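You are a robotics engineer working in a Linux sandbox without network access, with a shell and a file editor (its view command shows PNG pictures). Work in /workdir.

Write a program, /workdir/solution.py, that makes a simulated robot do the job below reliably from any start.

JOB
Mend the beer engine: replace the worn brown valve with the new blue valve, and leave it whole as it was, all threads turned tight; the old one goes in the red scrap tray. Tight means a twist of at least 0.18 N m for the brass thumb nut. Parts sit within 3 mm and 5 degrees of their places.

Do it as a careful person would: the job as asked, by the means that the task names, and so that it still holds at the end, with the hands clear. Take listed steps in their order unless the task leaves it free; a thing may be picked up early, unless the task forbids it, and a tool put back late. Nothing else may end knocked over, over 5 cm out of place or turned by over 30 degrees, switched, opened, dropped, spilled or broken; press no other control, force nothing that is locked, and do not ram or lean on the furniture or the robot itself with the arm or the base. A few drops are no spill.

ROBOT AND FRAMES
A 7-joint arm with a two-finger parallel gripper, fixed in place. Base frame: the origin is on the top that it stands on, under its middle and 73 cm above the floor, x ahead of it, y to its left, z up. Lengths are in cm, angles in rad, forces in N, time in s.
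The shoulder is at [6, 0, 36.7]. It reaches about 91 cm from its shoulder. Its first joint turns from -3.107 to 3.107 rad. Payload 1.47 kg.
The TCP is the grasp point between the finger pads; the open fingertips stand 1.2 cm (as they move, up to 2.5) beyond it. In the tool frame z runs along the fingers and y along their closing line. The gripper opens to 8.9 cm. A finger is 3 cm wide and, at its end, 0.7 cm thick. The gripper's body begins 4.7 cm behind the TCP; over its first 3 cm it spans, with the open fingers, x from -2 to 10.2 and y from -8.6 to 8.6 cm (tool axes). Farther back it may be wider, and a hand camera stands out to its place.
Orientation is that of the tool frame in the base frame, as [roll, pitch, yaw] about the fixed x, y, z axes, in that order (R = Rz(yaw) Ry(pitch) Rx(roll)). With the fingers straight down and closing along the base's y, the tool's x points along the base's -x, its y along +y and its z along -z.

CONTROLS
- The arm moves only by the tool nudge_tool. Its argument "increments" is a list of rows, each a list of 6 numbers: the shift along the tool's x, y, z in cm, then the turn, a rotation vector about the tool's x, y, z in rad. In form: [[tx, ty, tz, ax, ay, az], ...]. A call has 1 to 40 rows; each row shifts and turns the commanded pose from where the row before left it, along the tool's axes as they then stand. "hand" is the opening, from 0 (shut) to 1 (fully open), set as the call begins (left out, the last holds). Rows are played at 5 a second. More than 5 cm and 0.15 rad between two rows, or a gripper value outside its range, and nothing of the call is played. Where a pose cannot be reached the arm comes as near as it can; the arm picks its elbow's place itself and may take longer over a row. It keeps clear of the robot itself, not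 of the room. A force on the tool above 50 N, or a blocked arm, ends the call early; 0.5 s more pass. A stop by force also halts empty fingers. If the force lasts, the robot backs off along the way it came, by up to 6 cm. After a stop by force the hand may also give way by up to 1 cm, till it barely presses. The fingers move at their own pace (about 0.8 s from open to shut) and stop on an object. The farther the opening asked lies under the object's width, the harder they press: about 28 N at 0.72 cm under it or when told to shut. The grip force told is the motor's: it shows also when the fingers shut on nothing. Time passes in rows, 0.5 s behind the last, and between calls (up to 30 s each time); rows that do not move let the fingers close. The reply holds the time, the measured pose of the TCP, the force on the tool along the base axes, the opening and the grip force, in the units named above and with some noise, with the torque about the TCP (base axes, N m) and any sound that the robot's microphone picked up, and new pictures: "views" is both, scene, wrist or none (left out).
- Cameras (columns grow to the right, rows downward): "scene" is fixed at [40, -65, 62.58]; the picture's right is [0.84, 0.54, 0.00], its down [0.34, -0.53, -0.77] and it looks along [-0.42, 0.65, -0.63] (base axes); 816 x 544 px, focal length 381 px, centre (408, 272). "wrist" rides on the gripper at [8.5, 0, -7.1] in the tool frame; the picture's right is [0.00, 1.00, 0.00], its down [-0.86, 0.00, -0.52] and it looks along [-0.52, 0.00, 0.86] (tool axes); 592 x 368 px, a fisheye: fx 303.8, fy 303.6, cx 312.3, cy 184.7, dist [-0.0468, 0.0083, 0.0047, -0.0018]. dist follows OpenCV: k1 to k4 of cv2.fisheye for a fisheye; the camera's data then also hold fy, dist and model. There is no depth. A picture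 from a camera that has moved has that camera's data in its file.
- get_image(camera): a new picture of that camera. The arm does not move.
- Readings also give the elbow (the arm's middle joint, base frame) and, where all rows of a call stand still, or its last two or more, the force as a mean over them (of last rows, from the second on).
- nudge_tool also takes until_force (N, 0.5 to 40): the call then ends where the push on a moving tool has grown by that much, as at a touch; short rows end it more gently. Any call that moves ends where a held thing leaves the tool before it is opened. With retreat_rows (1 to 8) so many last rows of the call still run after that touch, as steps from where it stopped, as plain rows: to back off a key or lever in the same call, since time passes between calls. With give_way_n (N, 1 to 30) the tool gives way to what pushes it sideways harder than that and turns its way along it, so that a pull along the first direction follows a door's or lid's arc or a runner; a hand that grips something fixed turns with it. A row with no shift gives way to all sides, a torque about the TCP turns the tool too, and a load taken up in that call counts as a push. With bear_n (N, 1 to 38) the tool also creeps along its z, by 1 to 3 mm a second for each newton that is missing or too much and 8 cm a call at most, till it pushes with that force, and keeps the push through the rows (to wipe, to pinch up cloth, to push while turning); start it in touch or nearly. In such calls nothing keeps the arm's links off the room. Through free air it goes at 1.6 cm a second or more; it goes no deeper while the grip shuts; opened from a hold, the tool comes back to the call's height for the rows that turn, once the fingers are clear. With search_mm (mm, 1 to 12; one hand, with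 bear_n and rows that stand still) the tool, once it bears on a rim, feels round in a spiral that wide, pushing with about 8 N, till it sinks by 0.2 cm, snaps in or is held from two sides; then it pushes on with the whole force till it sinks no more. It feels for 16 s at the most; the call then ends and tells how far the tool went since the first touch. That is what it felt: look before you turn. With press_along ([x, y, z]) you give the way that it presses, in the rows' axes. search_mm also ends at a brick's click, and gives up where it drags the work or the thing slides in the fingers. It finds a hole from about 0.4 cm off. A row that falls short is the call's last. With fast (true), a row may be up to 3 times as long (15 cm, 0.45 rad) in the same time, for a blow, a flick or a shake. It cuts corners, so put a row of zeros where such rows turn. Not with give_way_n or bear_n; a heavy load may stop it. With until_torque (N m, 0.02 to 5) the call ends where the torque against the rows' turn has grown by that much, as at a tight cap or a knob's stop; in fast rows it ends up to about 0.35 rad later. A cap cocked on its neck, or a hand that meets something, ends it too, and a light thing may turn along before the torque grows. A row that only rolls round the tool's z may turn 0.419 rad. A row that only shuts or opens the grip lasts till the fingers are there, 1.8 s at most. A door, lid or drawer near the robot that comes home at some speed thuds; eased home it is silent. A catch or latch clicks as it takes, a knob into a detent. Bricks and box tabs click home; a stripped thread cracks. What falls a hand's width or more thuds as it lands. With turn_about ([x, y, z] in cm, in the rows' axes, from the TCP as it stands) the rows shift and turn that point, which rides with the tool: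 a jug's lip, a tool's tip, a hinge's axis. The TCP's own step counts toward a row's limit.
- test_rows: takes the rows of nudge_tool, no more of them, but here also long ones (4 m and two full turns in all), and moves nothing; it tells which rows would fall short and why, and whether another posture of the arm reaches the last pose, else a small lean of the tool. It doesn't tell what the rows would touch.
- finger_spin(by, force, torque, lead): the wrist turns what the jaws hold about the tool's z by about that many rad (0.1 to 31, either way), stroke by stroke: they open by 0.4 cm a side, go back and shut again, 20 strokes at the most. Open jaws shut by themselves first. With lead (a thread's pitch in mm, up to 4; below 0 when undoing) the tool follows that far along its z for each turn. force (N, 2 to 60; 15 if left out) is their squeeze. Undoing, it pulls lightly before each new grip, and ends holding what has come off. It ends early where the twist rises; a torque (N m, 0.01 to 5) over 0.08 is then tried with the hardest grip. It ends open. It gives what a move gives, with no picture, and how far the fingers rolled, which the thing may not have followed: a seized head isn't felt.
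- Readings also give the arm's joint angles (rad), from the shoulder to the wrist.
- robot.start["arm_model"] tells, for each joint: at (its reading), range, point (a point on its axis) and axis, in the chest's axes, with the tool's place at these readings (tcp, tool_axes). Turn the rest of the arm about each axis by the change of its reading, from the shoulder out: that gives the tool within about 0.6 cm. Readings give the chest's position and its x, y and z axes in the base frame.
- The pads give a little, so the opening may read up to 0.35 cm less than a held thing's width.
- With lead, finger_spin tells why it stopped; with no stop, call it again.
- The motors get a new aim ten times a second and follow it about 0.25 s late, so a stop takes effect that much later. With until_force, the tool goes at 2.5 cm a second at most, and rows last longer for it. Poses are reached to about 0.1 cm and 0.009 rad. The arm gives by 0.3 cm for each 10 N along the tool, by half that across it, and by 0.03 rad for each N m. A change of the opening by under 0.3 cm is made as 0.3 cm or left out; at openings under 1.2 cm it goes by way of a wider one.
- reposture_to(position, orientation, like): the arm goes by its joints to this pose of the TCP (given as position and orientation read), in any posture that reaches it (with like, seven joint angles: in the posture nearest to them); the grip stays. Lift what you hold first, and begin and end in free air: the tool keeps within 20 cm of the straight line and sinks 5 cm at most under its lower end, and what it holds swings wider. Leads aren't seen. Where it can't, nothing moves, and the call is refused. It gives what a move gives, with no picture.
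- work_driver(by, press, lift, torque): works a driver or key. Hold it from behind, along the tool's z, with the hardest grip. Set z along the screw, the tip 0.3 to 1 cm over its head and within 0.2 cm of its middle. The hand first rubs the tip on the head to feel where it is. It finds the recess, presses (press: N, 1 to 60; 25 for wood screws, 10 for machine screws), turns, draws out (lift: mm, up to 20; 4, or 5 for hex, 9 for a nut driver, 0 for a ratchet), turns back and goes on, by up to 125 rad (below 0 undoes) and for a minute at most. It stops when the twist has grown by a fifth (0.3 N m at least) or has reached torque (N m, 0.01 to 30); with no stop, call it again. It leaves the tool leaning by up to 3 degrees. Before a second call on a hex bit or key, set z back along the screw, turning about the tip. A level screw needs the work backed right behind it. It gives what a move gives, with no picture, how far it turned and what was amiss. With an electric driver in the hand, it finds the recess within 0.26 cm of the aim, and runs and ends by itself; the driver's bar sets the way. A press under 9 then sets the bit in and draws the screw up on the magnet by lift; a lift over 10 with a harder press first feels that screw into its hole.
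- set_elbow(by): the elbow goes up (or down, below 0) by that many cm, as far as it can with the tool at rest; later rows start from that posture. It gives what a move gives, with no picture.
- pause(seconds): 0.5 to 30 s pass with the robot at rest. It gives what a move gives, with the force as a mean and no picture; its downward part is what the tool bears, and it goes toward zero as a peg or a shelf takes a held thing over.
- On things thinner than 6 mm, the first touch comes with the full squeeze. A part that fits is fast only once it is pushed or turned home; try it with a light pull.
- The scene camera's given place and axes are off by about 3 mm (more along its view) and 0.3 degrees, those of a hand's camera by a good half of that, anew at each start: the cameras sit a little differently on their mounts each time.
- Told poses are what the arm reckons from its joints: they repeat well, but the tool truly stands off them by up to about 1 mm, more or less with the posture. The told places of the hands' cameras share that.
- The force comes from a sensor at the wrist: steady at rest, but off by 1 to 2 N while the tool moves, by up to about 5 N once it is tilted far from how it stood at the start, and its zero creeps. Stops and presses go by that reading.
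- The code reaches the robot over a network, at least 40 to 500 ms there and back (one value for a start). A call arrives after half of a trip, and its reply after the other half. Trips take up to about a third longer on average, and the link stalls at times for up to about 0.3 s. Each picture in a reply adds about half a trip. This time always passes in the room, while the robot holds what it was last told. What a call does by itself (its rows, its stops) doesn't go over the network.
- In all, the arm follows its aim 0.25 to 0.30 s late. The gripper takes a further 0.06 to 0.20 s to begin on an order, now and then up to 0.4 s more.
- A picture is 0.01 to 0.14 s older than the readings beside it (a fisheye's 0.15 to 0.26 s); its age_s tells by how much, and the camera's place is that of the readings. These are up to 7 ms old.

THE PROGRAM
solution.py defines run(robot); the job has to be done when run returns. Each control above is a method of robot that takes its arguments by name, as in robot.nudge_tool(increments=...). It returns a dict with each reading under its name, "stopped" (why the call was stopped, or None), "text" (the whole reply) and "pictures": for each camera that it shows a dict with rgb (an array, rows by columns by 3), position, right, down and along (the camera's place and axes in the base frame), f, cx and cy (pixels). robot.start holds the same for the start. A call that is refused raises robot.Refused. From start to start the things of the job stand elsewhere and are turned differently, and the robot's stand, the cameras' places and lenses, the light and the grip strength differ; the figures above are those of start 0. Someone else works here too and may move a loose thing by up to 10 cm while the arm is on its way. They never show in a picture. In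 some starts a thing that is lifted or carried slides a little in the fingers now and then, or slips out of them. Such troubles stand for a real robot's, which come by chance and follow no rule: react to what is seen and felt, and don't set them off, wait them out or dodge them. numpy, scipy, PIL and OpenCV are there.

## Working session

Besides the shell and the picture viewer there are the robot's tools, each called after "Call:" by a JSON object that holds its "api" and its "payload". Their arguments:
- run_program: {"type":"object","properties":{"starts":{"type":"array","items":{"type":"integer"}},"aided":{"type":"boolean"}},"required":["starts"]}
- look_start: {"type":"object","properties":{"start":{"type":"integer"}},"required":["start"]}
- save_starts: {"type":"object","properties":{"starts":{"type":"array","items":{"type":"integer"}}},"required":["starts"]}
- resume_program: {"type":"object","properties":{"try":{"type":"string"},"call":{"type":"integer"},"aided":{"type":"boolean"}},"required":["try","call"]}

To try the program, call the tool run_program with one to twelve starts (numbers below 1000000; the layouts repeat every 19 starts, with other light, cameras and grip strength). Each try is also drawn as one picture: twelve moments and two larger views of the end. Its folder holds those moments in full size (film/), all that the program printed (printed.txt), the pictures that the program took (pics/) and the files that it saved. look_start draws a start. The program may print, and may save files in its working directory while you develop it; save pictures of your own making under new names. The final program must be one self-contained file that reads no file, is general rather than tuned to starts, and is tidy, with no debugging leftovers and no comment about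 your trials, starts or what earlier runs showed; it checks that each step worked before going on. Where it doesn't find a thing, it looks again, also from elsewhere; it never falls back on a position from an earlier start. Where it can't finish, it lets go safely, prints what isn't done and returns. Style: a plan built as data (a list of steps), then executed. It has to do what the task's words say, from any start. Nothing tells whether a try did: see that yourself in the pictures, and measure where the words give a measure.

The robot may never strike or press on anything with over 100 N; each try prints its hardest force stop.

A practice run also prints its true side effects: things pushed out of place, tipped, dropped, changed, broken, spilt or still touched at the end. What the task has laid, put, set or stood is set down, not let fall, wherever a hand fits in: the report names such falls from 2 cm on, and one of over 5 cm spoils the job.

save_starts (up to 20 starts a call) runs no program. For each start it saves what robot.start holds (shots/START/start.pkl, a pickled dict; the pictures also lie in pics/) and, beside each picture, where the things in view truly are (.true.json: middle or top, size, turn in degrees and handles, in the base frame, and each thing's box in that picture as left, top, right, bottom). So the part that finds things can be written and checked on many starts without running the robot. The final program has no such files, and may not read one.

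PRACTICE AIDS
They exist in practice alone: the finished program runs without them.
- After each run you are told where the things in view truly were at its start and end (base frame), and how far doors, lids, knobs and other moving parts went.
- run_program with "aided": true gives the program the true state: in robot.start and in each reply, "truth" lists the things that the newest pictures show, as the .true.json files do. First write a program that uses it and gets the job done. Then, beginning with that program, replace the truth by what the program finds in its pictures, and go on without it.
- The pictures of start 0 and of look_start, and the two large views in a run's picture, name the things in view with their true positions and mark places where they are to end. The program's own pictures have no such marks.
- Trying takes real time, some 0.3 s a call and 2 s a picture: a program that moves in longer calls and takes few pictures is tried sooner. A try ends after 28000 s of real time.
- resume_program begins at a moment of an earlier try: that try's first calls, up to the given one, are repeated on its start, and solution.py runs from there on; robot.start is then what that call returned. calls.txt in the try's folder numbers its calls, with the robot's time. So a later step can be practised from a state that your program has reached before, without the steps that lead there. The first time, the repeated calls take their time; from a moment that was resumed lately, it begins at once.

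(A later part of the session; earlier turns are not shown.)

```bash
cd /workdir && sed -n 278,520p src/job.py
```

```text
                break
            pose, score = max((pose, score), best_of([self.view_from(*viewpoint)]), key=lambda sighting: sighting[1])
        note('seek', thing.name, pose, score)  #D
        if score < 0.52:
            raise Trouble(f"the {thing.name} is not to be seen standing on the bench")
        thing.pose = pose

    def resting_places(self, thing, near, half):
        """Places near a point on which a part may have come to rest: the bench, the engine, or its own seat."""
        kind, plate = thing.kind, self.things["top plate"].pose
        places = lattice(near, half, 0.25 if kind.paint else 0.5, 0.3).reshape(-1, 3)
        places = places[~self.bench.behind_leaflet(self.bench.local(places))]
        for pose, z in [(self.frame, BLOCK_TOP)] + [(plate, PLATE.slab[2])] * (plate is not None):
            over = (np.abs((places - pose[:3]) @ axes_of(pose))[:, :2] < [6.0, 3.1]).all(1) & (places[:, 2] == 0.3)
            places = np.concatenate([places, places[over] + (pose[2] + z - 0.3) * UP])
        seats = [at_height(home, z) for home in (self.homes.values() if kind is NUT else [self.frame])
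                 for z in np.arange(kind.home, kind.free, 0.4) if apart(home, near) < half + 1]
        return np.array([*places, *seats]).reshape(-1, 3)

    def credit(self, thing, pose):
        """How far a match is to be believed: less if it runs into something, or is upside down and so hides detail."""
        kind = thing.kind
        alike = [other for other in self.things.values()
                 if other.pose is not None and {kind, other.kind} <= {NUT, OLD_VALVE}]
        if any(np.linalg.norm(middle(other.kind, other.pose) - middle(kind, pose)) < 1.6 + self.at_home(other)
               for other in alike):
            return 0.0
        others, own = (self.obstacles() - pose[:3]) @ axes_of(pose), placed(shape(kind), pose)
        clashes = within(kind, others, 0.5).any() and not self.at_home(thing, pose)
        sunk = np.clip((self.bench.ground(own) - own[:, 2]).max() - 0.2, 0, 0.4)
        return (0.7 if clashes else 1.0 - 0.75 * sunk) * (0.9 if axes_of(pose)[2, 2] < -0.9 else 1.0)

    def make_out(self, thing, views, near, half):
        """(likeness, pose), best first, for a lost part near a place."""
        kind, places = thing.kind, self.resting_places(thing, near, half)
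        if kind.paint:
            around = disc_points(0.7, 1.0) + places[:, None]
            places = places[sum(painted(view, kind.paint[0], around).mean(1) > 0.25 for view in views) >= 2]
        found = fallen_poses(views, kind, places, lambda pose: self.credit(thing, pose)) if len(places) else []
        return sorted(found, key=lambda each: -each[0])

    def search(self, thing):
        """Finds a part however it lies: from high up, first near where it was last. Each find is checked from close."""
        kind, views, checked, finds = thing.kind, [], [], []
        thing.pose, thing.last = None, thing.last if thing.pose is None else thing.pose
        viewpoints = list(self.viewpoints(thing.last))
        for some, half, enough in ((viewpoints[:3], 14, SEEN), (viewpoints[3:], 30, FAINT)):
            views += [self.view_from(*viewpoint) for viewpoint in some]
            for score, pose in self.make_out(thing, views, thing.last, half):
                centre = middle(kind, pose)
                if score < FAINT or len(checked) >= len(views) or any(apart(centre, other) < 2 for other in checked):
                    continue
                note('guess', thing.name, score, pose, truth(thing.name, centre))  #D
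                checked.append(centre)
                finds += self.make_out(thing, self.views_round(kind, centre), centre, 1.5)[:1]
                note('checked', finds[-1:], finds and truth(thing.name, middle(kind, finds[-1][1])))  #D
                if finds and finds[-1][0] > SEEN:
                    break
            score, pose = max(finds, key=lambda find: find[0], default=(0, None))
            if score > enough:
                thing.pose = self.squared(thing, pose)
                return
        raise Trouble(f"the {thing.name} is not to be found")

    def views_round(self, kind, centre):
        reach = apart(centre, SHOULDER)
        place = centre + heading(outward(centre)) * (np.clip(reach, 25, 64) - reach) + (7 + 1.2 * kind.size) * UP
        return [self.view_from(place, outward(place) + swing) for swing in (-2.1, 0.0, 2.1)]

    def squared(self, thing, pose):
        """A pose that is as good as upright made exactly so, and put on the bench or its seat if it is that near."""
        kind = thing.kind
        if np.hypot(*pose[4:]) * kind.size > 0.45:
            return pose
        levels = [0.0] if not self.at_home(thing, pose) else [NUT_RESTS if kind is NUT else kind.home]
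        z = next((level for level in levels if abs(level - pose[2]) < 0.33), pose[2])
        return pose_at(middle(kind, pose), z, pose[3])

    def home_of(self, thing):
        return self.homes.get(thing.name, self.frame)

    def at_home(self, thing, pose=None):
        """Whether a thing is on or in its own seat of the engine."""
        pose = thing.pose if pose is None else pose
        return stands(pose) and pose[2] > 1.0 and apart(pose, self.home_of(thing)) < 0.6

    def scrapped(self, thing):
        tray = self.things["tray"]
        x, y, z = (middle(thing.kind, thing.pose) - tray.pose[:3]) @ axes_of(tray.pose)
        return thing.kind is OLD_VALVE and abs(x) < TRAY.slab[0] - 1 and abs(y) < TRAY.slab[1] - 1 and z < 2.2

    @staticmethod
    def on_bench(thing):
        return not (thing.pose[2] or thing.pose[4:].any())

    # ---- choosing grips and places

    def engine_yaw(self, kind):
        """Along the tie rods; for a valve a little off, so that the camera sees past the rod."""
        return self.frame[3] + 0.24 * (kind in VALVES)

    def best_grip(self, kind, pose, points, yaws, leans=(0.0,), room=0.8, limit=np.inf):
        """(cost, yaw, lean) of the grip with most room and least turn and lean; if none costs under `limit`, that."""
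        best = (limit, 0.0, 0.0)
        for lean in leans:
            for yaw in yaws:
                tip = tip_toward(pose, yaw)
                next_lean, next_tip = way_down(kind, lean - tip, tip)
                cost = (2 * abs(wrap(yaw - self.frame[3])) + sum(40 * abs(a) + 20 * a * a for a in (lean, next_lean))
                        + 8 * bool(lean) + 200 * abs(next_tip) + 200 * abs(wrap(lean - tip + next_tip - next_lean)))
                if cost >= best[0]:
                    continue
                place, axes, blocks = self.hand_at(kind, pose, yaw, lean)
                gap = clearance(points, place, axes, blocks) if within_reach(place, axes) else 0.0
                cost += 4 * max(2.0 - gap, 0) ** 2
                if gap > room and cost < best[0] and self.arm.can_lean(place, axes):
                    best = (cost, yaw, lean)
        return best

    def usual_grip(self, kind, pose, points, room, limit=np.inf):
        """Like `best_grip`, of all those with level jaws from which the part can be stood up."""
        axis = axes_of(pose)[:, 2]
        if kind.slab:
            yaws = pose[3] + np.array([0, np.pi])
        else:
            yaws = self.frame[3] + YAWS if abs(axis[2]) > 0.97 else bearing(axis) + np.array([0, np.pi])
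        return self.best_grip(kind, pose, points, yaws, LEANS, room, limit)

    def choose_grip(self, thing):
        """(yaw, lean) of the hand for a part, or None if there is no room. A barrel may be stood on either end."""
        kind, poses = thing.kind, [thing.pose]
        if self.at_home(thing):
            return self.engine_yaw(kind), 0.0
        if is_patch(kind, thing.pose):
            poses.append(pose_of(placed(kind.height * UP, thing.pose), axes_of(thing.pose) * [1, -1, -1]))
        grips = [self.usual_grip(kind, pose, self.obstacles(thing), 0.3) for pose in poses]
        cost, yaw, lean = min(grips)
        note('grip', thing.name, cost, wrap(yaw - outward(thing.pose)), lean)  #D
        thing.pose = poses[grips.index(min(grips))]
        return (yaw, lean) if cost < np.inf else None

    def choose_any_grip(self, thing):
        """(run-up, place, axes, kind) of the best grip in reach that is unlike those that have failed."""
        shunned, grips = list(thing.failed), any_grips(thing.kind, thing.pose, self.obstacles(thing))
        for _, place, axes, kind in sorted(grips, key=lambda grip: grip[0]):
            if any(np.linalg.norm(place - grip[0]) < 1.5 and np.abs(axes - grip[1]).max() < 0.2 for grip in shunned):
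                continue
            run_up = place + axes[:, 2] * max(18 - place[2], 5) / axes[2, 2]
            if self.arm.can_reach(run_up, place, axes):
                note('any', thing.name, _, 'w', kind.width, 'down', axes[2], self.bench.local(place), len(shunned))  #D
                return run_up, place, axes, kind
            shunned.append((place, axes))
            if len(shunned) > 40:
                break
        raise Trouble(f"there is no room to grip the {thing.name}")

    @staticmethod
    def hand_at(kind, pose, yaw, lean=0.0):
        return grip_place(kind, pose, yaw, lean), tool_axes(yaw, lean), hand_blocks(kind.opening)

    def choose_parking(self, thing, lean=0.0):
        """A pose on the bench for the held part. Those still in the engine get places too, the bulkiest first."""
        parts = [self.things[name] for name in STACK]
        later = [part for part in parts if part.pose is not None and self.at_home(part) and not self.rebuilding]
        valve, tray = self.things["new valve"], self.things["tray"]
        fixed = np.concatenate([self.bench.fixtures, placed(shape(TRAY), tray.pose)])
        hands = [self.hand_at(kind, pose_at(self.frame, kind.home), self.engine_yaw(kind))
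                 for kind in (BARREL, OLD_VALVE)]
        if valve.pose is not None and self.on_bench(valve):
            for pose in (valve.pose, pose_at(tray.pose, TRAY_FLOOR)):
                grip = self.best_grip(NEW_VALVE, pose, fixed, self.frame[3] + YAWS, LEANS, room=0.4)[1:]
                hands.append(self.hand_at(NEW_VALVE, pose, *grip))
        everyone = sorted(later + [thing], key=lambda part: -part.kind.bulk)
        lane = [self.hand_at(BARREL, pose_at(placed(np.array([0, y, 0]), self.frame), 5.5), self.frame[3])
                for y in (-7, 7) if later]
        for queue, room, ways in ((everyone, 0.8, lane), (everyone, 0.8, []), (everyone, 0.4, []), ([thing], 0.4, [])):
            planned = {}
            for part in queue:
                earlier = STACK[:STACK.index(part.name)] if part in later else ()
                shapes = {name: placed(shape(self.things[name].kind), pose) for name, pose in planned.items()}
                there = [self.obstacles(part, *(self.things[name] for name in earlier))]
                there += [points for name, points in shapes.items() if name in earlier]
                after = [self.hand_at(self.things[name].kind, pose, pose[3]) for name, pose in planned.items()
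                         if name not in earlier]
                pose = self.free_pose(part.kind, np.concatenate(there), np.concatenate(there + list(shapes.values())),
                                      hands + ways + after, lean * (part is thing), room)
                if pose is None:
                    break
                if part is thing:
                    note('park', thing.name, self.bench.local(pose[:3]), wrap(pose[3] - self.frame[3]), len(planned), room)  #D
                    return pose
                planned[part.name] = pose
        raise Trouble(f"there is no room on the bench for the {thing.name}")

    def handy_places(self, kind, taken, reaches=(28, 56)):
        """(cost, place) on bare bench, cheapest first: near the engine, in easy reach, with room, far from the edge."""
        places = placed(lattice([0, 0], 42, 0.7).reshape(-1, 3), self.frame)
        reach = np.linalg.norm(places - SHOULDER, axis=1)
        spare = np.minimum(self.bench.room_at(places), KDTree(taken[:, :2]).query(places[:, :2])[0] - 0.4) - kind.radius
        costs = (0.2 * np.linalg.norm(places - self.frame[:3], axis=1) + 0.7 * np.maximum(reaches[0] - reach, 0)
                 + np.maximum(reach - reaches[1], 0) + 1.5 * np.maximum(3.0 - spare, 0)
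                 + 0.06 * kind.size * np.maximum(16 - self.bench.edge_from(places), 0))
        usable = np.flatnonzero((spare > 0.8) & (reach > 24) & (reach < 66))
        return [(costs[k], places[k]) for k in usable[np.argsort(costs[usable])]]

    def gap_round(self, kind, pose, taken):
        """The room that a part would have all round; none if it would not be on bare bench."""
        own = placed(shape(kind), pose)
        x, y, _ = ((own - pose[:3]) @ tool_axes(pose[3])).T
        gap = clearance(taken, at_height(pose, 0), tool_axes(pose[3]), [(x.min(), x.max(), np.abs(y).max(), 9.0)])
        return gap * (self.bench.room_at(own).min() > 0.8)

    def can_put(self, pose, lean, points, room):
        """Whether the hand gets to where it puts the held part down."""
        axes = tool_axes(self.hold.yaw_for(pose), lean)
        place = self.tool_for(pose, pose[2], axes)
        gap = clearance(points, place, axes, hand_blocks(self.hold.kind.opening)) if within_reach(place, axes) else 0.0
        return gap > room and self.arm.can_lean(place, axes)

    def free_pose(self, kind, there, taken, hands, lean, room):
        """The handiest pose on bare bench with the part off `taken` and out of `hands`, and its grip off `there`."""
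        least, best = np.inf, None
        for place_cost, place in self.handy_places(kind, taken, (28 + 8 * abs(lean), 56)):
            if place_cost + 1.0 >= least:
                break
            for turned in sorted(YAWS[::3], key=abs):
                pose = pose_at(place, 0, self.frame[3] + turned)
                gap = self.gap_round(kind, pose, taken) if place_cost + 2 * abs(turned) < least else 0
                cost = place_cost + self.best_grip(kind, pose, there, [pose[3]], room=room)[0] if gap else np.inf
                if cost >= least:
                    continue
                gap = min(gap, *(clearance(placed(shape(kind), pose), *hand) for hand in hands))
                cost += 2 * max(2.5 - gap, 0)
                if gap > room + 0.4 and cost < least and (not lean or self.can_put(pose, lean, there, 1.2 * room)):
                    least, best = cost, pose
        return best

    def choose_laying(self, lean):
        """A pose on the bench for the held part with the tool at a lean, from which a usual grip gets on with it."""
        kind, points = self.hold.thing.kind, self.obstacles()
        places = self.handy_places(kind, points, (34, 54))[::4]
        for room, (_, place), yaw in product((1.0, 0.5), places, self.frame[3] + np.array(sorted(YAWS[::3], key=abs))):
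            pose = resting(kind, place, tool_axes(yaw, lean) @ self.hold.axes)
```

```bash
cd /workdir && sed -n 520,745p src/job.py
```

```text
            pose = resting(kind, place, tool_axes(yaw, lean) @ self.hold.axes)
            limit = 200 * max(np.hypot(*pose[4:]), 1.0)
            if (self.gap_round(kind, pose, points) > 1.5 * room and self.can_put(pose, lean, points, room)
                    and self.usual_grip(kind, pose, points, room, limit)[0] < limit):
                note('lay', self.bench.local(pose[:3]), pose[3:], room)  #D
                return pose
        raise Trouble(f"there is no room on the bench to turn the {self.hold.thing.name} over")

    def choose_tray_spot(self):
        """Where in the tray the hand can set a valve down, and with what lean."""
        tray, points, best = self.things["tray"].pose, self.obstacles(), (np.inf, None, 0.0)
        yaws, leans = tray[3] + np.arange(8) * np.pi / 4, [lean for lean in LEANS if abs(lean) < SLIGHT_LEAN]
        for offset in sorted(lattice([0, 0], 3, 1.0).reshape(-1, 3), key=np.linalg.norm):
            pose, off_middle = pose_at(placed(offset, tray), TRAY_FLOOR), np.linalg.norm(offset)
            limit = best[0] - off_middle
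            cost, yaw, lean = self.best_grip(OLD_VALVE, pose, points, yaws, leans, 0.4, limit)
            if cost < limit:
                best = (cost + off_middle, pose_at(pose, TRAY_FLOOR, yaw), lean)
        if best[1] is None:
            raise Trouble("the hand cannot get into the tray")
        return best[1:]

    # ---- taking hold and letting go

    def close_in(self, thing, yaw, lean):
        """Brings the open fingers round a thing. False if it is not there any more."""
        arm, kind = self.arm, thing.kind
        axes = tool_axes(yaw, lean)
        top = placed(shape(kind), thing.pose)[:, 2].max()
        if self.at_home(thing) and kind in (PLATE, NUT):
            top = max(top, PISTON.home + PISTON.height - 1.0)
        self.travel(at_height(grip_place(kind, thing.pose, yaw, lean), top + 4.0), yaw, lean, kind.opening)
        for z, half in ((top + 4.0, 1.5), (None, 0.5)):
            place = grip_place(kind, thing.pose, yaw, lean)
            place = place if z is None else at_height(place, z)
            over = arm.line(at_height(place, arm.aim[2]), axes)
            if not (over and self.sink(place[2]) and arm.settle(place, axes, 0.05)):
                return False
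            if thing.pose[4:].any():
                continue
            pose, score = locate(arm.look(), kind, thing.pose, half)
            note('see', thing.name, pose, score, 'moved', (pose - thing.pose)[:2], truth(thing.name, pose))  #D
            if score < (SEEN if z and self.on_bench(thing) else GONE):
                return False
            if z or apart(pose, thing.pose) > 0.25:
                thing.pose = pose
                if kind.slab:
                    yaw = pose[3] + np.pi * round((yaw - pose[3]) / np.pi)
                    axes = tool_axes(yaw, lean)
        return arm.settle(grip_place(kind, thing.pose, yaw, lean), axes)

    def reach_for(self, thing):
        for attempt in range(6):
            grip = self.choose_grip(thing)
            if grip is None or (attempt == 3 and not self.at_home(thing)):
                self.pull_clear(thing)
            elif self.close_in(thing, *grip):
                return
            else:
                self.rise(19.0)
                if attempt or not self.at_home(thing):
                    self.search(thing)
        raise Trouble(f"the fingers cannot get round the {thing.name}")

    def pull_clear(self, thing):
        """Takes a part that is hemmed in from whatever slant is open, and lays it down where there is room."""
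        arm = self.arm
        run_up, place, axes, kind = self.choose_any_grip(thing)
        self.travel(run_up, bearing(axes[:, 0]), opening=kind.opening)
        near = place - 4 * axes[:, 2]
        there = (arm.line(run_up, axes) and arm.line(near, axes, 1.0, until_force=6) and arm.settle(near, axes, 0.05)
                 and (arm.line(place, axes, 0.3, until_force=6) or np.linalg.norm(arm.place - place) < 0.4))
        if not (there and self.grip(kind)):
            note('missed', there, arm.width, arm.place - place, truth(thing.name, middle(kind, thing.pose)))  #D
            thing.failed += ((place, axes),)
            arm.jaws(kind.opening)
            arm.line(run_up, axes, 1.5)
            return self.search(thing)
        foot = (thing.pose[:3] - arm.place) @ arm.axes
        self.hold = Hold(thing, kind, foot, arm.axes.T @ axes_of(thing.pose), arm.lean)
        thing.pose, thing.last = None, thing.pose
        blocks, level = hand_blocks(arm.width) + [self.hold.block], tool_axes(arm.yaw, arm.lean)
        out = next((point for point in np.linspace(place, run_up, 12)[1:]
                    if headroom(self.obstacles(), point, level, blocks, 0.5) < point[2]), run_up)
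        self.expect(arm.line(out, axes, 0.5, until_force=10), f"the {thing.name} is caught")
        self.rise(out[2])
        self.park()

    def gripping(self, kind):
        return abs(self.arm.width - kind.width) < 0.3 and self.arm.reading["grasp_force"] > 5

    def grip(self, kind):
        """Shuts the fingers on a thing that is between them."""
        self.arm.jaws(kind.squeeze)
        return self.gripping(kind)

    def register(self, thing):
        """Notes how a thing that has just been gripped lies in the hand."""
        arm = self.arm
        foot = (thing.pose[:3] - arm.place) @ arm.axes * [1, 0, 1]
        tip = tip_toward(thing.pose, arm.yaw)
        upright = round(arm.lean - tip, 2)
        self.hold = Hold(thing, thing.kind, foot, tool_axes(0.0, upright).T, upright, tip)
        thing.pose, thing.last = None, thing.pose
        if abs(tip) < 0.25:
            self.hold.seen = self.foot_seen(0.3)[0]
        note('hold', thing.name, foot, self.hold.lean, 'seen', self.hold.seen, 'w', arm.width, truth_in_hand(thing.name))  #D

    def pick_up(self, thing):
        for attempt in range(3):
            self.reach_for(thing)
            if self.grip(thing.kind):
                self.register(thing)
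                return self.draw_out()
            self.arm.jaws(thing.kind.opening)
            if attempt or not self.at_home(thing):
                self.search(thing)
        raise Trouble(f"the {thing.name} cannot be gripped")

    def draw_out(self):
        """Lifts a held part that is in its seat straight out of it, stopping if it catches."""
        thing, kind = self.hold.thing, self.hold.thing.kind
        for _ in range(3):
            pose = self.held_pose()
            if self.at_home(thing, pose) and pose[2] < kind.free - 0.2:
                drawn = self.arm.to_height(kind.free + self.hold.foot[2], 0.5, until_force=40 if kind in VALVES else 10)
                self.expect(drawn, f"the {thing.name} is caught")
                self.arm.follow([], 1)
                self.track_hold()

    def held_pose(self):
        arm, hold = self.arm, self.hold
        return pose_of(arm.place + arm.axes @ hold.foot, arm.axes @ hold.axes)

    def foot_seen(self, play):
        """Where the picture shows the held thing's foot, in the tool's axes, and its likeness."""
        arm, kind = self.arm, self.hold.thing.kind
        view, pose = arm.look(), self.held_pose()
        shifts = np.arange(-play, 0.3, 0.04)[:, None] * axes_of(pose)[:, 2]
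        pose[:3] += shifts[likeness(view, kind, pose, shifts).argmax()]
        pose = refine([view], kind, pose, [0.1, 0.1, 0.2, 0, 0, 0])
        return (pose[:3] - arm.place) @ arm.axes, float(likeness(view, kind, pose)[0])

    def check_hold(self):
        """A slide in the fingers eases the grip only for a moment; if it stays slack, the thing has gone."""
        if self.hold and not self.gripping(self.hold.kind):
            self.arm.follow([], 3)
            thing = self.hold.thing
            if not self.gripping(self.hold.kind):
                thing.last, self.hold = self.held_pose(), None
                self.jolted |= apart(thing.last, self.frame) < 12
                raise Trouble(f"the {thing.name} slipped out of the fingers")

    def track_hold(self):
        """Looks whether the held thing has slid in the fingers, and allows for it."""
        self.check_hold()
        hold = self.hold
        if hold.seen is None:
            return
        seen, score = self.foot_seen(3.0)
        slid = seen - hold.seen
        note('track', hold.thing.name, 'slid', slid, score, truth_in_hand(hold.thing.name))  #D
        if score > GONE and np.linalg.norm(slid) > 0.1:
            hold.foot, hold.seen = hold.foot + slid * [abs(slid[0]) > 0.08, 0, 1], seen

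    def tool_for(self, place, z, axes):
        """Where the TCP is when the held thing's foot is at a place and height."""
        return at_height(place, z) - axes @ self.hold.foot

    def let_go(self, pose):
        thing = self.hold.thing
        self.arm.jaws(self.hold.kind.opening)
        self.hold, thing.pose = None, pose
        self.rise(max(placed(shape(thing.kind), pose)[:, 2].max() + 4.0, self.arm.aim[2] + 1.0))

    def set_down(self, pose, lean):
        """Puts the held thing on the level surface at a pose. If it meets that too soon twice, it sits askew."""
        arm, hold, yaw = self.arm, self.hold, self.hold.yaw_for(pose)
        thing, axes = hold.thing, tool_axes(yaw, lean)
        over = self.tool_for(pose, pose[2] + 2.0, axes)
        free = self.carry(over, yaw, lean) and self.sink(over[2])
        arm.follow([], 1)
        self.track_hold()
        level = self.tool_for(pose, pose[2], axes)[2]
        free = free and self.sink(level + 0.5) and arm.to_height(level - 1.2, 0.12, until_force=2.5)
        self.check_hold()
        if self.held_pose()[2] > pose[2] + 0.7:
            self.track_hold()
        foot = self.held_pose()
        note('down', thing.name, foot, free, arm.force, truth(thing.name, middle(thing.kind, foot)))  #D
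        if free or foot[2] > pose[2] + (3.0 if hold.balked else 0.7) or apart(foot, pose) > 2.0:
            hold.balked = True
            self.bench.mark(pose)
            raise Trouble(f"the {thing.name} does not come to rest where it should")
        self.let_go(np.r_[foot[:2], pose[2], foot[3], pose[4:]])
        if hold.balked or hold.tip is None or abs(hold.tip) > 0.15:
            self.search(thing)

    def park(self):
        """Stands the held part on the bench; or lays it there, if the hand cannot turn it that far at one go."""
        hold = self.hold
        lean, tip = (hold.lean, None) if hold.tip is None else way_down(hold.kind, hold.lean, hold.tip)
        self.set_down(self.choose_parking(hold.thing, lean) if tip == 0 else self.choose_laying(lean), lean)

    # ---- taking apart

    def unscrew(self, name):
        arm, nut = self.arm, self.things[name]
        if not self.at_home(nut):
            return
        self.reach_for(nut)
        if nut.pose[2] == NUT.home:
            self.homes[name] = nut.pose[:2].copy()
        for stroke in range(14):
            arm.jaws(EASED)
            arm.roll(arm.swing_to(-STROKE), rest=2)
            if not self.grip(NUT):
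                raise Trouble(f"the {name} cannot be gripped")
            if stroke == 0:
                arm.roll(0.6, step=0.1)
            lift = PITCH * STROKE / np.pi
            arm.roll(arm.swing_to(STROKE), lift)
            nut.pose[2] += lift
            note('stroke', stroke, arm.twist, arm.place, arm.width, truth(name, nut.pose))  #D
            if nut.pose[2] > NUT_RESTS - 0.05 and not self.thread_holds(nut):
                self.draw_out()
```

```bash
cd /workdir && cat src/head.py src/parts.py; cat jl.py; cat sub.py; cat build.py; ls runs | tail -20
```

```text
"""Mend the beer engine: take it apart, change the valve, and build it up again.

Lengths are in cm, angles in rad, forces in N. Places are in the robot's base frame, whose z = 0 is
the bench top. The engine's own frame has its origin under the barrel and x along the tie rods.
"""
from contextlib import suppress
from dataclasses import dataclass, replace
from functools import cache, cached_property
from itertools import product

import cv2
import numpy as np
from scipy import ndimage
from scipy.optimize import least_squares
from scipy.spatial import KDTree
from scipy.spatial.transform import Rotation

UP = np.array([0.0, 0.0, 1.0])

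BASE = (10.0, 6.0, 0.6)         # the engine's base: half length, half width, top
ROD_X = 4.6                     # the tie rods stand this far from the engine's middle
ROD_TOP = 12.8
BLOCK_TOP = 2.2                 # of the block that the barrel stands on
NUT_TOP = 12.9
NUT_RESTS = 12.0                # height of the foot of a nut that lies loose on its thread
PITCH = 0.1                     # of the tie rods' thread
LEAFLET_WIDTH = 42.0
LEAFLET_LEAN = 0.44             # it leans back by at least this much
SHOULDER = np.array([6.0, 0.0, 0.0])
STAND = (-13.5, 14.0, -13.2, 21.6, 10.0)    # the robot's own stand: from x, to x, from y, to y, top
MAST = np.array([-10.0, 17.0, 0.0])         # on the stand


class Trouble(Exception):
    """A step that cannot be finished."""


def wrap(angle):
    return (angle + np.pi) % (2 * np.pi) - np.pi


def heading(angle):
    """Level unit vector(s) at this angle from the x axis."""
    return np.stack([np.cos(angle), np.sin(angle), np.zeros_like(angle, dtype=float)], -1)


def bearing(vector):
    return float(np.arctan2(vector[1], vector[0]))


def turn(vector):
    return Rotation.from_rotvec(vector).as_matrix()


def unit(vectors):
    return vectors / np.maximum(np.linalg.norm(vectors, axis=-1, keepdims=True), 1e-9)


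def at_height(place, z):
    return np.array([place[0], place[1], z], float)


def apart(a, b):
    """Level distance between two places."""
    return float(np.hypot(a[0] - b[0], a[1] - b[1]))


def lattice(centre, half, step, z=0.0):
    """A level square grid of points, indexed [x, y]."""
    ticks = np.arange(-round(half / step), round(half / step) + 1) * step
    x, y = np.meshgrid(centre[0] + ticks, centre[1] + ticks, indexing="ij")
    return np.stack([x, y, np.full_like(x, z)], -1)


# ---------------------------------------------------------------- the parts

@dataclass(frozen=True)
class Kind:
    """What a part is like. Heights count from its foot."""
    height: float
    radius: float               # of its footprint
    width: float = 0.0          # between the jaws
    grip: float = 0.0           # height of the TCP when it is held
    opening: float = 0.0        # of the jaws on the way to it
    squeeze: float = 0.0        # opening asked for in holding it
    home: float = 0.0           # height of its foot in the engine
    free: float = 0.0           # height of its foot once it is clear of its seat
    body: tuple = ()            # the cylinders that it is made of: (radius, from z, to z)
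    slab: tuple = ()            # a block that it is made of: (half length, half width, top)
    rings: tuple = ()           # round edges that show well when it stands: (x, radius, z)
    flanks: tuple = ()          # the cylinders' sides that show well then: (radius, from z, to z)
    more_rings: tuple = ()      # its other round edges
    rests: tuple = (0.0,)       # the tilts at which it can come to rest
    on_side: float = np.pi / 2  # its tilt when it is laid down
    clear: bool = False         # lying down, it shows only as a greenish patch
    paint: tuple = ()           # a coloured band on top: (colour, radius, z)

    @property
    def bulk(self):
        return self.slab[0] if self.slab else self.radius

    @property
    def size(self):
        return max(self.height, 2 * self.bulk)

    @property
    def whole(self):
        """The same with every edge in its outline, for making it out however it lies."""
        return replace(self, rings=self.rings + self.more_rings, flanks=self.body, more_rings=())


NUT = Kind(height=1.5, radius=1.4, width=2.77, grip=2.68, opening=3.8, squeeze=2.45, home=11.4, free=13.3,
           body=((0.68, 0, 0.5), (1.38, 0.5, 1.5)), rings=((0, 1.36, 1.5), (0, 0.33, 1.5)),
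           more_rings=((0, 1.36, 0.5), (0, 0.68, 0.5), (0, 0.68, 0), (0, 0.33, 0)),
           rests=(0.0, np.pi / 2, np.pi, 0.66), paint=("brass", 0.85, 1.5))
PLATE = Kind(height=2.4, radius=2.8, width=5.6, grip=2.4, opening=7.0, squeeze=5.0, home=10.2, free=15.1,
             body=((1.27, 1.2, 2.4),), slab=(6.0, 2.8, 1.2),
             rings=((0, 1.27, 2.4), (0, 0.67, 2.4), (0, 1.27, 1.2), (ROD_X, 0.38, 1.2), (-ROD_X, 0.38, 1.2)),
             more_rings=((0, 0.67, 0), (ROD_X, 0.38, 0), (-ROD_X, 0.38, 0)), rests=(0.0, np.pi / 2, np.pi))
PISTON = Kind(height=11.5, radius=2.35, width=1.2, grip=10.0, opening=3.2, squeeze=0.0, home=2.9, free=10.9,
              body=((2.35, 0, 2.6), (0.6, 2.6, 11.5)), rings=((0, 0.55, 11.5), (0, 2.35, 2.6)),
              flanks=((0.6, 4.0, 11.2),), more_rings=((0, 2.35, 0), (0, 2.35, 1.05), (0, 2.35, 1.55)),
              rests=(0.0, 0.25, 0.75, 1.76), on_side=1.76)
BARREL = Kind(height=8.0, radius=2.8, width=5.6, grip=6.8, opening=7.2, squeeze=5.0, home=2.2, free=3.7,
              body=((2.8, 0, 8.0),), rings=((0, 2.8, 8.0), (0, 2.4, 8.0)), flanks=((2.8, 1.0, 7.5),),
              more_rings=((0, 2.8, 0), (0, 2.4, 0)), rests=(0.0, 0.3, np.pi / 2), clear=True)
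NEW_VALVE = Kind(height=2.4, radius=1.2, width=2.36, grip=3.5, opening=3.6, squeeze=0.0, home=2.0, free=3.6,
                 body=((1.19, 0, 2.4),), rings=((0, 1.19, 2.4), (0, 0.74, 2.4)), flanks=((1.19, 0.9, 2.3),),
                 more_rings=((0, 1.19, 0), (0, 1.19, 0.33), (0, 1.19, 0.55)), rests=(0.0, np.pi / 2, np.pi),
                 paint=("blue", 0.96, 2.4))
OLD_VALVE = replace(NEW_VALVE, paint=("brown", 0.96, 2.4))
VALVES = (OLD_VALVE, NEW_VALVE)
TRAY = Kind(height=2.8, radius=5.0, slab=(6.0, 5.0, 2.8), paint=("red", 3.0, 1.5))
TRAY_FLOOR = 0.4


@dataclass(eq=False)
class Thing:
    """A loose thing. `pose` is None while it is in the hand or lost; `last` is where it was before that."""
    name: str
    kind: Kind
    pose: np.ndarray = None
    last: np.ndarray = None
    failed: tuple = ()          # grips that did not get hold of it: (place, axes)

import pickle,sys,numpy as np
def load(run):
    out=[]
    with open(f'/workdir/runs/{run}/log.pkl','rb') as f:
        while True:
            try: out.append(pickle.load(f))
            except EOFError: return out
def show(r):
    k=r['call'][1]
    print(r['n'],r['call'][0][:5],len(k.get('increments',[])),{a:round(b,2) for a,b in k.items() if a not in('increments','orientation','position','like','camera')},r['position'],np.round(r['orientation'],2).tolist(),'q',np.round(r['joint angles'],2).tolist(),'F',r['wrist_force'],'w',r['width'],(r['stopped'] or '')[:90])
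if __name__=='__main__':
    for r in load(sys.argv[1]):
        if int(sys.argv[2])<=r['n']<=int(sys.argv[3]) and 'position' in r: show(r)
def sub(f,a,b):
    f='/workdir/src/'+f+'.py'; s=open(f).read(); assert s.count(a)==1,(f,s.count(a),a); open(f,'w').write(s.replace(a,b))
def between(f,a,b,new):
    "replace from the start of a up to (not including) b"
    f='/workdir/src/'+f+'.py'; s=open(f).read(); assert s.count(a)==1,(f,s.count(a),a); i=s.index(a); j=s.index(b,i+len(a)) if b else len(s); open(f,'w').write(s[:i]+new+s[j:])
import sys,re,base64,zlib,pickle
dev='final' not in sys.argv
parts=['head']+(['dev'] if dev else [])+open('/workdir/src/ORDER').read().split()
s=''.join(open(f'/workdir/src/{p}.py').read() for p in parts)
if not dev: s=''.join(l for l in s.splitlines(True) if not l.rstrip().endswith('#D'))
if 'resume' in sys.argv:
    raw=open(f'/workdir/runs/{sys.argv[2]}/state_{sys.argv[3]}.bin','rb').read()
    s=s.replace('RESUME = None','RESUME = %r'%base64.b64encode(raw).decode()); print('call',pickle.loads(zlib.decompress(raw))['n'])
if 'tail' in sys.argv: s+='\n'+open(sys.argv[sys.argv.index('tail')+1]).read()
s=re.sub(r'\n{4,}','\n\n\n',s)
compile(s,'s','exec'); open('/workdir/solution.py','w').write(s); print(len(s.splitlines()),'lines')
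041_start210
041_start211
042_start202
043_start202
044_start202
045_start202
046_start202
047_start202
048_start60
048_start61
048_start62
048_start63
048_start64
048_start65
048_start66
048_start67
048_start68
048_start69
048_start75
048_start76
```

```bash
cd /workdir && python3 jl.py 048_start75 935 975; grep -n -E "enter|rests|TROUBLE|on " runs/048_start75/log.txt | tail -40
```

```text
935 nudge 2 {} [18.56, -17.58, 15.84] [3.14, -0.0, 1.34] q [-0.46, -0.7, -0.72, 3.09, -0.67, 0.74, -1.86] F [-0.2, 0.7, -0.7] w 2.8 
936 nudge 2 {} [18.56, -17.43, 15.7] [-3.14, -0.0, 1.35] q [-0.45, -0.69, -0.72, 3.09, -0.67, 0.74, -1.86] F [-0.2, 0.9, -0.7] w 2.8 
937 nudge 2 {} [18.56, -17.41, 15.79] [3.14, 0.0, 1.35] q [-0.46, -0.71, -0.71, 3.09, -0.68, 0.74, -1.86] F [-0.2, 0.6, -0.8] w 2.8 
938 nudge 2 {} [18.56, -17.42, 15.79] [3.14, 0.0, 1.35] q [-0.46, -0.71, -0.71, 3.09, -0.68, 0.74, -1.86] F [-0.2, 0.7, -0.7] w 2.8 
939 nudge 10 {'until_force': 4} [18.55, -17.42, 15.41] [3.14, 0.0, 1.35] q [-0.46, -0.68, -0.72, 3.09, -0.69, 0.72, -1.86] F [-0.8, 0.4, -0.9] w 2.8 stopped in row 7: the force on the tool changed by as much as was asked; the commanded pos
941 nudge 1 {} [18.54, -17.44, 15.78] [3.14, 0.0, 1.35] q [-0.46, -0.71, -0.71, 3.09, -0.68, 0.74, -1.86] F [-0.1, 0.6, -0.8] w 2.8 
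942 nudge 2 {} [18.53, -17.42, 15.76] [3.14, 0.0, 1.35] q [-0.46, -0.71, -0.71, 3.09, -0.68, 0.74, -1.86] F [0.0, 0.7, -0.8] w 2.8 
943 nudge 2 {} [18.53, -17.26, 15.77] [3.14, 0.0, 1.35] q [-0.46, -0.71, -0.71, 3.1, -0.68, 0.74, -1.86] F [-0.3, 0.7, -0.6] w 2.8 
944 nudge 2 {} [18.55, -17.42, 15.86] [3.14, 0.0, 1.35] q [-0.46, -0.71, -0.71, 3.09, -0.68, 0.75, -1.86] F [-0.3, 0.8, -0.7] w 2.8 
945 nudge 2 {} [18.45, -17.36, 15.74] [3.14, -0.0, 1.35] q [-0.47, -0.71, -0.72, 3.09, -0.68, 0.74, -1.87] F [-0.2, 0.8, -0.6] w 2.8 
946 nudge 2 {} [18.59, -17.34, 15.81] [-3.14, -0.0, 1.35] q [-0.45, -0.7, -0.71, 3.09, -0.67, 0.75, -1.86] F [-0.2, 0.8, -0.7] w 2.8 
947 nudge 10 {'until_force': 4} [18.55, -17.37, 15.38] [-3.14, -0.0, 1.35] q [-0.45, -0.67, -0.72, 3.09, -0.68, 0.72, -1.86] F [-0.8, 0.5, -1.0] w 2.8 stopped in row 8: the force on the tool changed by as much as was asked; the commanded pos
949 nudge 1 {} [18.54, -17.37, 15.83] [-3.14, -0.0, 1.35] q [-0.46, -0.7, -0.71, 3.09, -0.67, 0.75, -1.86] F [-0.2, 0.6, -0.7] w 2.8 
950 nudge 2 {} [18.52, -17.34, 15.81] [-3.14, -0.0, 1.35] q [-0.46, -0.7, -0.71, 3.09, -0.67, 0.75, -1.86] F [-0.2, 0.6, -0.7] w 2.8 
951 nudge 2 {} [18.38, -17.33, 15.81] [-3.14, 0.0, 1.34] q [-0.47, -0.72, -0.71, 3.1, -0.68, 0.75, -1.86] F [-0.1, 0.7, -0.8] w 2.8 
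952 nudge 2 {} [18.45, -17.41, 15.8] [-3.14, 0.0, 1.35] q [-0.47, -0.71, -0.71, 3.09, -0.68, 0.74, -1.86] F [-0.2, 0.8, -0.7] w 2.8 
953 nudge 2 {} [18.45, -17.4, 15.8] [-3.14, 0.0, 1.35] q [-0.47, -0.71, -0.71, 3.09, -0.68, 0.74, -1.86] F [-0.2, 0.7, -0.7] w 2.8 
954 nudge 2 {} [18.43, -17.39, 15.75] [3.14, -0.0, 1.35] q [-0.47, -0.71, -0.72, 3.09, -0.68, 0.74, -1.87] F [-0.3, 0.8, -0.8] w 2.8 
955 nudge 10 {'until_force': 4} [18.41, -17.38, 14.85] [3.14, -0.0, 1.35] q [-0.46, -0.66, -0.74, 3.1, -0.7, 0.68, -1.87] F [0.8, -0.2, -0.6] w 2.8 
956 nudge 10 {'until_force': 3} [18.43, -17.4, 14.65] [3.14, -0.0, 1.35] q [-0.46, -0.64, -0.75, 3.1, -0.7, 0.67, -1.86] F [2.1, -1.3, -3.3] w 2.8 stopped in row 3: the force on the tool passed its limit at 101 N (the readings are from a
957 nudge 16 {'until_torque': 0.12} [18.38, -17.45, 14.59] [3.14, 0.01, 3.03] q [-1.12, -0.55, 0.26, 3.14, 0.27, 0.56, 2.12] F [-1.7, -3.3, -3.5] w 2.8 
958 nudge 1 {'hand': 0.39} [18.37, -17.45, 14.59] [3.14, 0.01, 3.03] q [-1.12, -0.55, 0.26, 3.14, 0.27, 0.56, 2.13] F [-0.2, 0.7, -0.1] w 3.47 
959 nudge 12 {} [18.46, -17.34, 14.64] [3.14, -0.0, 1.36] q [-0.46, -0.64, -0.74, 3.1, -0.7, 0.67, -1.87] F [-0.2, 0.8, -0.3] w 3.47 
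960 nudge 2 {} [18.52, -17.48, 14.61] [3.14, -0.0, 1.35] q [-0.46, -0.63, -0.74, 3.1, -0.7, 0.66, -1.86] F [-0.2, 0.8, -0.1] w 3.47 
961 nudge 1 {'hand': 0.28} [18.46, -17.45, 14.58] [3.14, 0.0, 1.35] q [-0.46, -0.63, -0.74, 3.1, -0.7, 0.66, -1.86] F [1.0, -0.3, 0.0] w 2.77 
962 nudge 16 {'until_torque': 0.12} [18.43, -17.45, 14.5] [3.14, 0.01, 3.03] q [-1.12, -0.55, 0.26, 3.14, 0.27, 0.55, 2.12] F [-0.9, 1.0, -0.5] w 2.77 
963 nudge 1 {'hand': 0.39} [18.43, -17.45, 14.59] [3.14, 0.01, 3.03] q [-1.12, -0.55, 0.26, 3.13, 0.27, 0.56, 2.12] F [-0.1, 0.6, -0.2] w 3.47 
964 nudge 12 {} [18.48, -17.44, 14.55] [3.14, -0.0, 1.35] q [-0.47, -0.63, -0.74, 3.1, -0.7, 0.65, -1.87] F [0.0, 0.7, -0.1] w 3.47 
965 nudge 2 {} [18.47, -17.46, 14.52] [3.14, -0.0, 1.35] q [-0.47, -0.62, -0.74, 3.1, -0.7, 0.65, -1.87] F [-0.2, 1.0, -0.2] w 3.47 
966 nudge 2 {} [18.48, -17.45, 14.52] [3.14, 0.0, 1.35] q [-0.47, -0.62, -0.73, 3.1, -0.7, 0.65, -1.86] F [-0.1, 0.9, 0.0] w 3.47 
967 nudge 1 {'hand': 0.28} [18.48, -17.45, 14.6] [3.14, 0.0, 1.35] q [-0.47, -0.63, -0.73, 3.1, -0.7, 0.66, -1.86] F [0.5, 0.7, -0.4] w 2.72 
968 nudge 16 {'until_torque': 0.12} [18.43, -17.47, 14.53] [-3.14, 0.0, 3.04] q [-1.12, -0.55, 0.27, 3.13, 0.27, 0.55, 2.13] F [-0.2, 1.3, 0.0] w 2.72 
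969 nudge 11 {'until_force': 5} [18.43, -17.47, 14.53] [-3.14, 0.0, 3.04] q [-1.12, -0.55, 0.27, 3.13, 0.27, 0.55, 2.13] F [-0.4, 1.1, 0.5] w 2.72 stopped in row 5: the force on the tool changed by as much as was asked; the commanded pos
970 nudge 1 {} [18.43, -17.47, 14.53] [-3.14, 0.0, 3.04] q [-1.12, -0.55, 0.27, 3.13, 0.27, 0.55, 2.13] F [-1.4, 2.2, 3.8] w 2.72 
971 nudge 1 {'hand': 0.39} [18.43, -17.47, 14.53] [-3.14, 0.0, 3.04] q [-1.12, -0.55, 0.27, 3.13, 0.27, 0.55, 2.13] F [-0.1, 0.8, 0.0] w 3.56 
972 nudge 12 {} [18.47, -17.44, 14.46] [3.14, -0.0, 1.36] q [-0.46, -0.62, -0.74, 3.1, -0.7, 0.65, -1.87] F [0.0, 0.8, -0.2] w 3.56 
973 nudge 2 {} [18.46, -17.44, 14.46] [3.14, -0.0, 1.35] q [-0.47, -0.62, -0.74, 3.1, -0.7, 0.65, -1.87] F [-0.1, 0.8, -0.1] w 3.56 
974 nudge 1 {'hand': 0.28} [18.45, -17.44, 14.47] [3.14, -0.0, 1.36] q [-0.47, -0.62, -0.74, 3.1, -0.7, 0.65, -1.87] F [-0.6, 1.2, 0.6] w 2.77 
975 nudge 16 {'until_torque': 0.12} [18.44, -17.46, 14.42] [3.14, 0.0, 3.04] q [-1.12, -0.54, 0.27, 3.13, 0.27, 0.55, 2.13] F [-0.1, 0.5, 0.2] w 2.77 
154:685 1334s enter barrel [0.00 0.00] [0.007 0.000] [21.71 -20.70 2.20 -0.78 -0.002 -0.001] [-0.60 0.20 -0.50] False T(-0.01 -0.00 z2.2 t0 y-15.0)
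157:691 1340s == 11 fit_piston piston
159:695 1345s grip piston 0.00 -0.23 0.00
160:702 1354s see piston [32.19 -16.27 0.00 -0.79 0.00 0.00] 0.86 moved [0.03 0.02] T(0.01 -0.03 z0.0 t0 y-45.0)
161:710 1365s see piston [32.17 -16.23 0.00 -0.79 0.00 0.00] 0.90 moved [-0.02 0.04] T(0.03 -0.07 z0.0 t0 y-45.0)
162:717 1374s hold piston [0.03 0.00 10.08] -0.00 seen [-0.015 -0.010 10.06] w 1.20 H[0.12 0.03 10.08]t0
164:721 1382s track piston slid [0.005 -0.04 0.09] 0.72 H[0.04 0.017 10.26]t0
165:730 1399s enter piston [0.00 0.00] [-0.04 0.06] [21.68 -20.63 7.57 -0.78 0.005 0.005] [-0.40 0.50 -1.30] False T(0.02 -0.07 z7.4 t0 y-49.0)
167:737 1409s seated piston [-0.04 0.12 2.90 0.00 0.00 0.00] 0.72 T(0.03 -0.12 z2.9 t0 y-49.0)
169:742 1415s still piston ([21.65 -20.58 2.90 -0.78 0.00 0.00] 0.73) T(0.03 -0.12 z2.9 t0 y-49.0)
176:778 1477s enter top plate [0.00 0.00] [0.03 0.06] [21.69 -20.55 13.31 -0.78 0.000 0.005] [-0.30 0.50 -2.30] False T(0.01 -0.05 z13.2 t1 y135.0)
177:785 1490s enter top plate [0.00 0.00] [0.06 -0.008] [21.74 -20.72 10.53 -0.78 0.000 0.005] [-0.30 0.80 -2.40] False T(0.06 0.02 z10.5 t1 y135.0)
180:791 1497s == 13 run_on far nut
187:829 1560s enter far nut [0.00 0.00] [0.001 0.007] [25.00 -24.00 12.78 1.40 0.002 -0.001] [-0.40 0.80 -0.70] True T(0.00 0.00 z12.8 t0 y168.0)
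189:837 1569s enter far nut [0.08 0.00] [0.07 -0.04] [25.08 -24.02 12.79 1.40 0.002 -0.001] [-0.80 0.80 -0.30] True T(0.02 0.02 z12.8 t0 y168.0)
191:845 1579s enter far nut [0.04 0.07] [0.10 0.05] [25.15 -23.92 12.80 1.40 0.002 0.000] [-0.60 0.90 0.20] True T(-0.05 -0.08 z12.8 t0 y168.0)
193:849 1585s enter far nut [-0.04 0.07] [-0.04 0.07] [24.99 -23.93 12.15 1.40 0.002 0.000] [-0.30 0.90 -0.60] False T(0.01 -0.07 z12.2 t0 y168.0)
194:850 1586s rests [24.93 -23.93 11.99 1.40 0.002 0.000] [-0.70 1.10 -0.40] T(0.07 -0.07 z12.0 t0 y168.0)
195:851 1591s on 0 True [0.40 0.30 -0.10] 0.03 [24.97 -23.97 14.61] T(-0.00 -0.01 z11.9 t0 y-95.0)
196:857 1604s on 1 True [-0.10 0.40 -0.10] 0.01 [24.96 -23.95 14.49] T(-0.00 -0.01 z11.8 t0 y2.0)
197:862 1616s on 2 True [-0.50 0.60 -0.30] 0.01 [24.94 -23.96 14.46] T(-0.00 -0.01 z11.8 t0 y99.0)
199:869 1632s on 3 True [0.90 -0.40 -1.30] 0.01 [24.96 -23.96 14.35] T(-0.00 -0.01 z11.7 t0 y-165.0)
200:875 1647s on 4 True [-2.50 2.00 -0.30] 0.03 [24.96 -23.98 14.29] T(-0.00 -0.01 z11.6 t0 y-69.0)
201:880 1658s on 5 True [-2.30 2.30 0.00] 0.02 [24.97 -23.96 14.23] T(-0.00 -0.01 z11.6 t0 y28.0)
202:887 1675s on 6 True [-2.90 2.60 0.00] 0.03 [24.98 -23.97 14.13] T(-0.00 -0.01 z11.5 t0 y126.0)
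203:893 1688s on 7 True [-0.60 0.70 0.20] -0.03 [24.97 -23.97 14.11] T(-0.00 -0.01 z11.4 t0 y-138.0)
204:895 1691s == 14 run_on near nut
211:932 1753s enter near nut [0.00 0.00] [0.05 -0.10] [18.47 -17.55 12.78 1.34 0.004 -0.007] [-0.40 1.10 0.20] True T(0.03 -0.05 z12.8 t0 y166.0)
213:939 1762s enter near nut [0.08 0.00] [0.08 0.011] [18.54 -17.45 12.68 1.35 -0.002 0.001] [-0.80 0.40 -0.90] True T(-0.04 -0.05 z12.7 t0 y166.0)
215:947 1772s enter near nut [0.04 0.07] [0.09 0.11] [18.53 -17.39 12.65 1.35 0.003 0.006] [-0.80 0.50 -1.00] True T(-0.03 -0.01 z12.7 t0 y166.0)
217:955 1782s enter near nut [-0.04 0.07] [-0.04 0.06] [18.42 -17.40 12.12 1.35 0.004 -0.007] [0.80 -0.20 -0.60] False T(-0.02 -0.00 z12.2 t0 y166.0)
218:956 1784s rests [18.44 -17.42 11.92 1.35 0.004 -0.007] [2.10 -1.30 -3.30] T(0.06 -0.08 z12.0 t0 y167.0)
219:957 1788s on 0 True [-1.70 -3.30 -3.50] 0.02 [18.38 -17.45 14.59] T(0.02 -0.04 z11.9 t0 y-96.0)
220:962 1801s on 1 True [-0.90 1.00 -0.50] -0.02 [18.43 -17.45 14.50] T(0.02 -0.04 z11.9 t0 y2.0)
221:968 1815s on 2 True [-0.20 1.30 0.00] 0.00 [18.43 -17.47 14.53] T(0.02 -0.04 z11.8 t0 y98.0)
223:975 1830s on 3 True [-0.10 0.50 0.20] 0.01 [18.44 -17.46 14.42] T(0.02 -0.04 z11.7 t0 y-165.0)
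224:980 1841s on 4 True [-0.30 0.40 -0.10] 0.04 [18.45 -17.48 14.30] T(0.02 -0.04 z11.6 t0 y-69.0)
225:985 1853s on 5 True [-0.70 0.00 -0.10] -0.02 [18.43 -17.45 14.19] T(0.02 -0.04 z11.6 t0 y28.0)
226:990 1866s on 6 True [-0.50 1.10 0.70] 0.03 [18.47 -17.45 14.17] T(0.02 -0.04 z11.5 t0 y126.0)
227:995 1877s on 7 True [-2.60 1.20 0.10] 0.05 [18.42 -17.47 14.06] T(0.02 -0.04 z11.4 t0 y-138.0)
```

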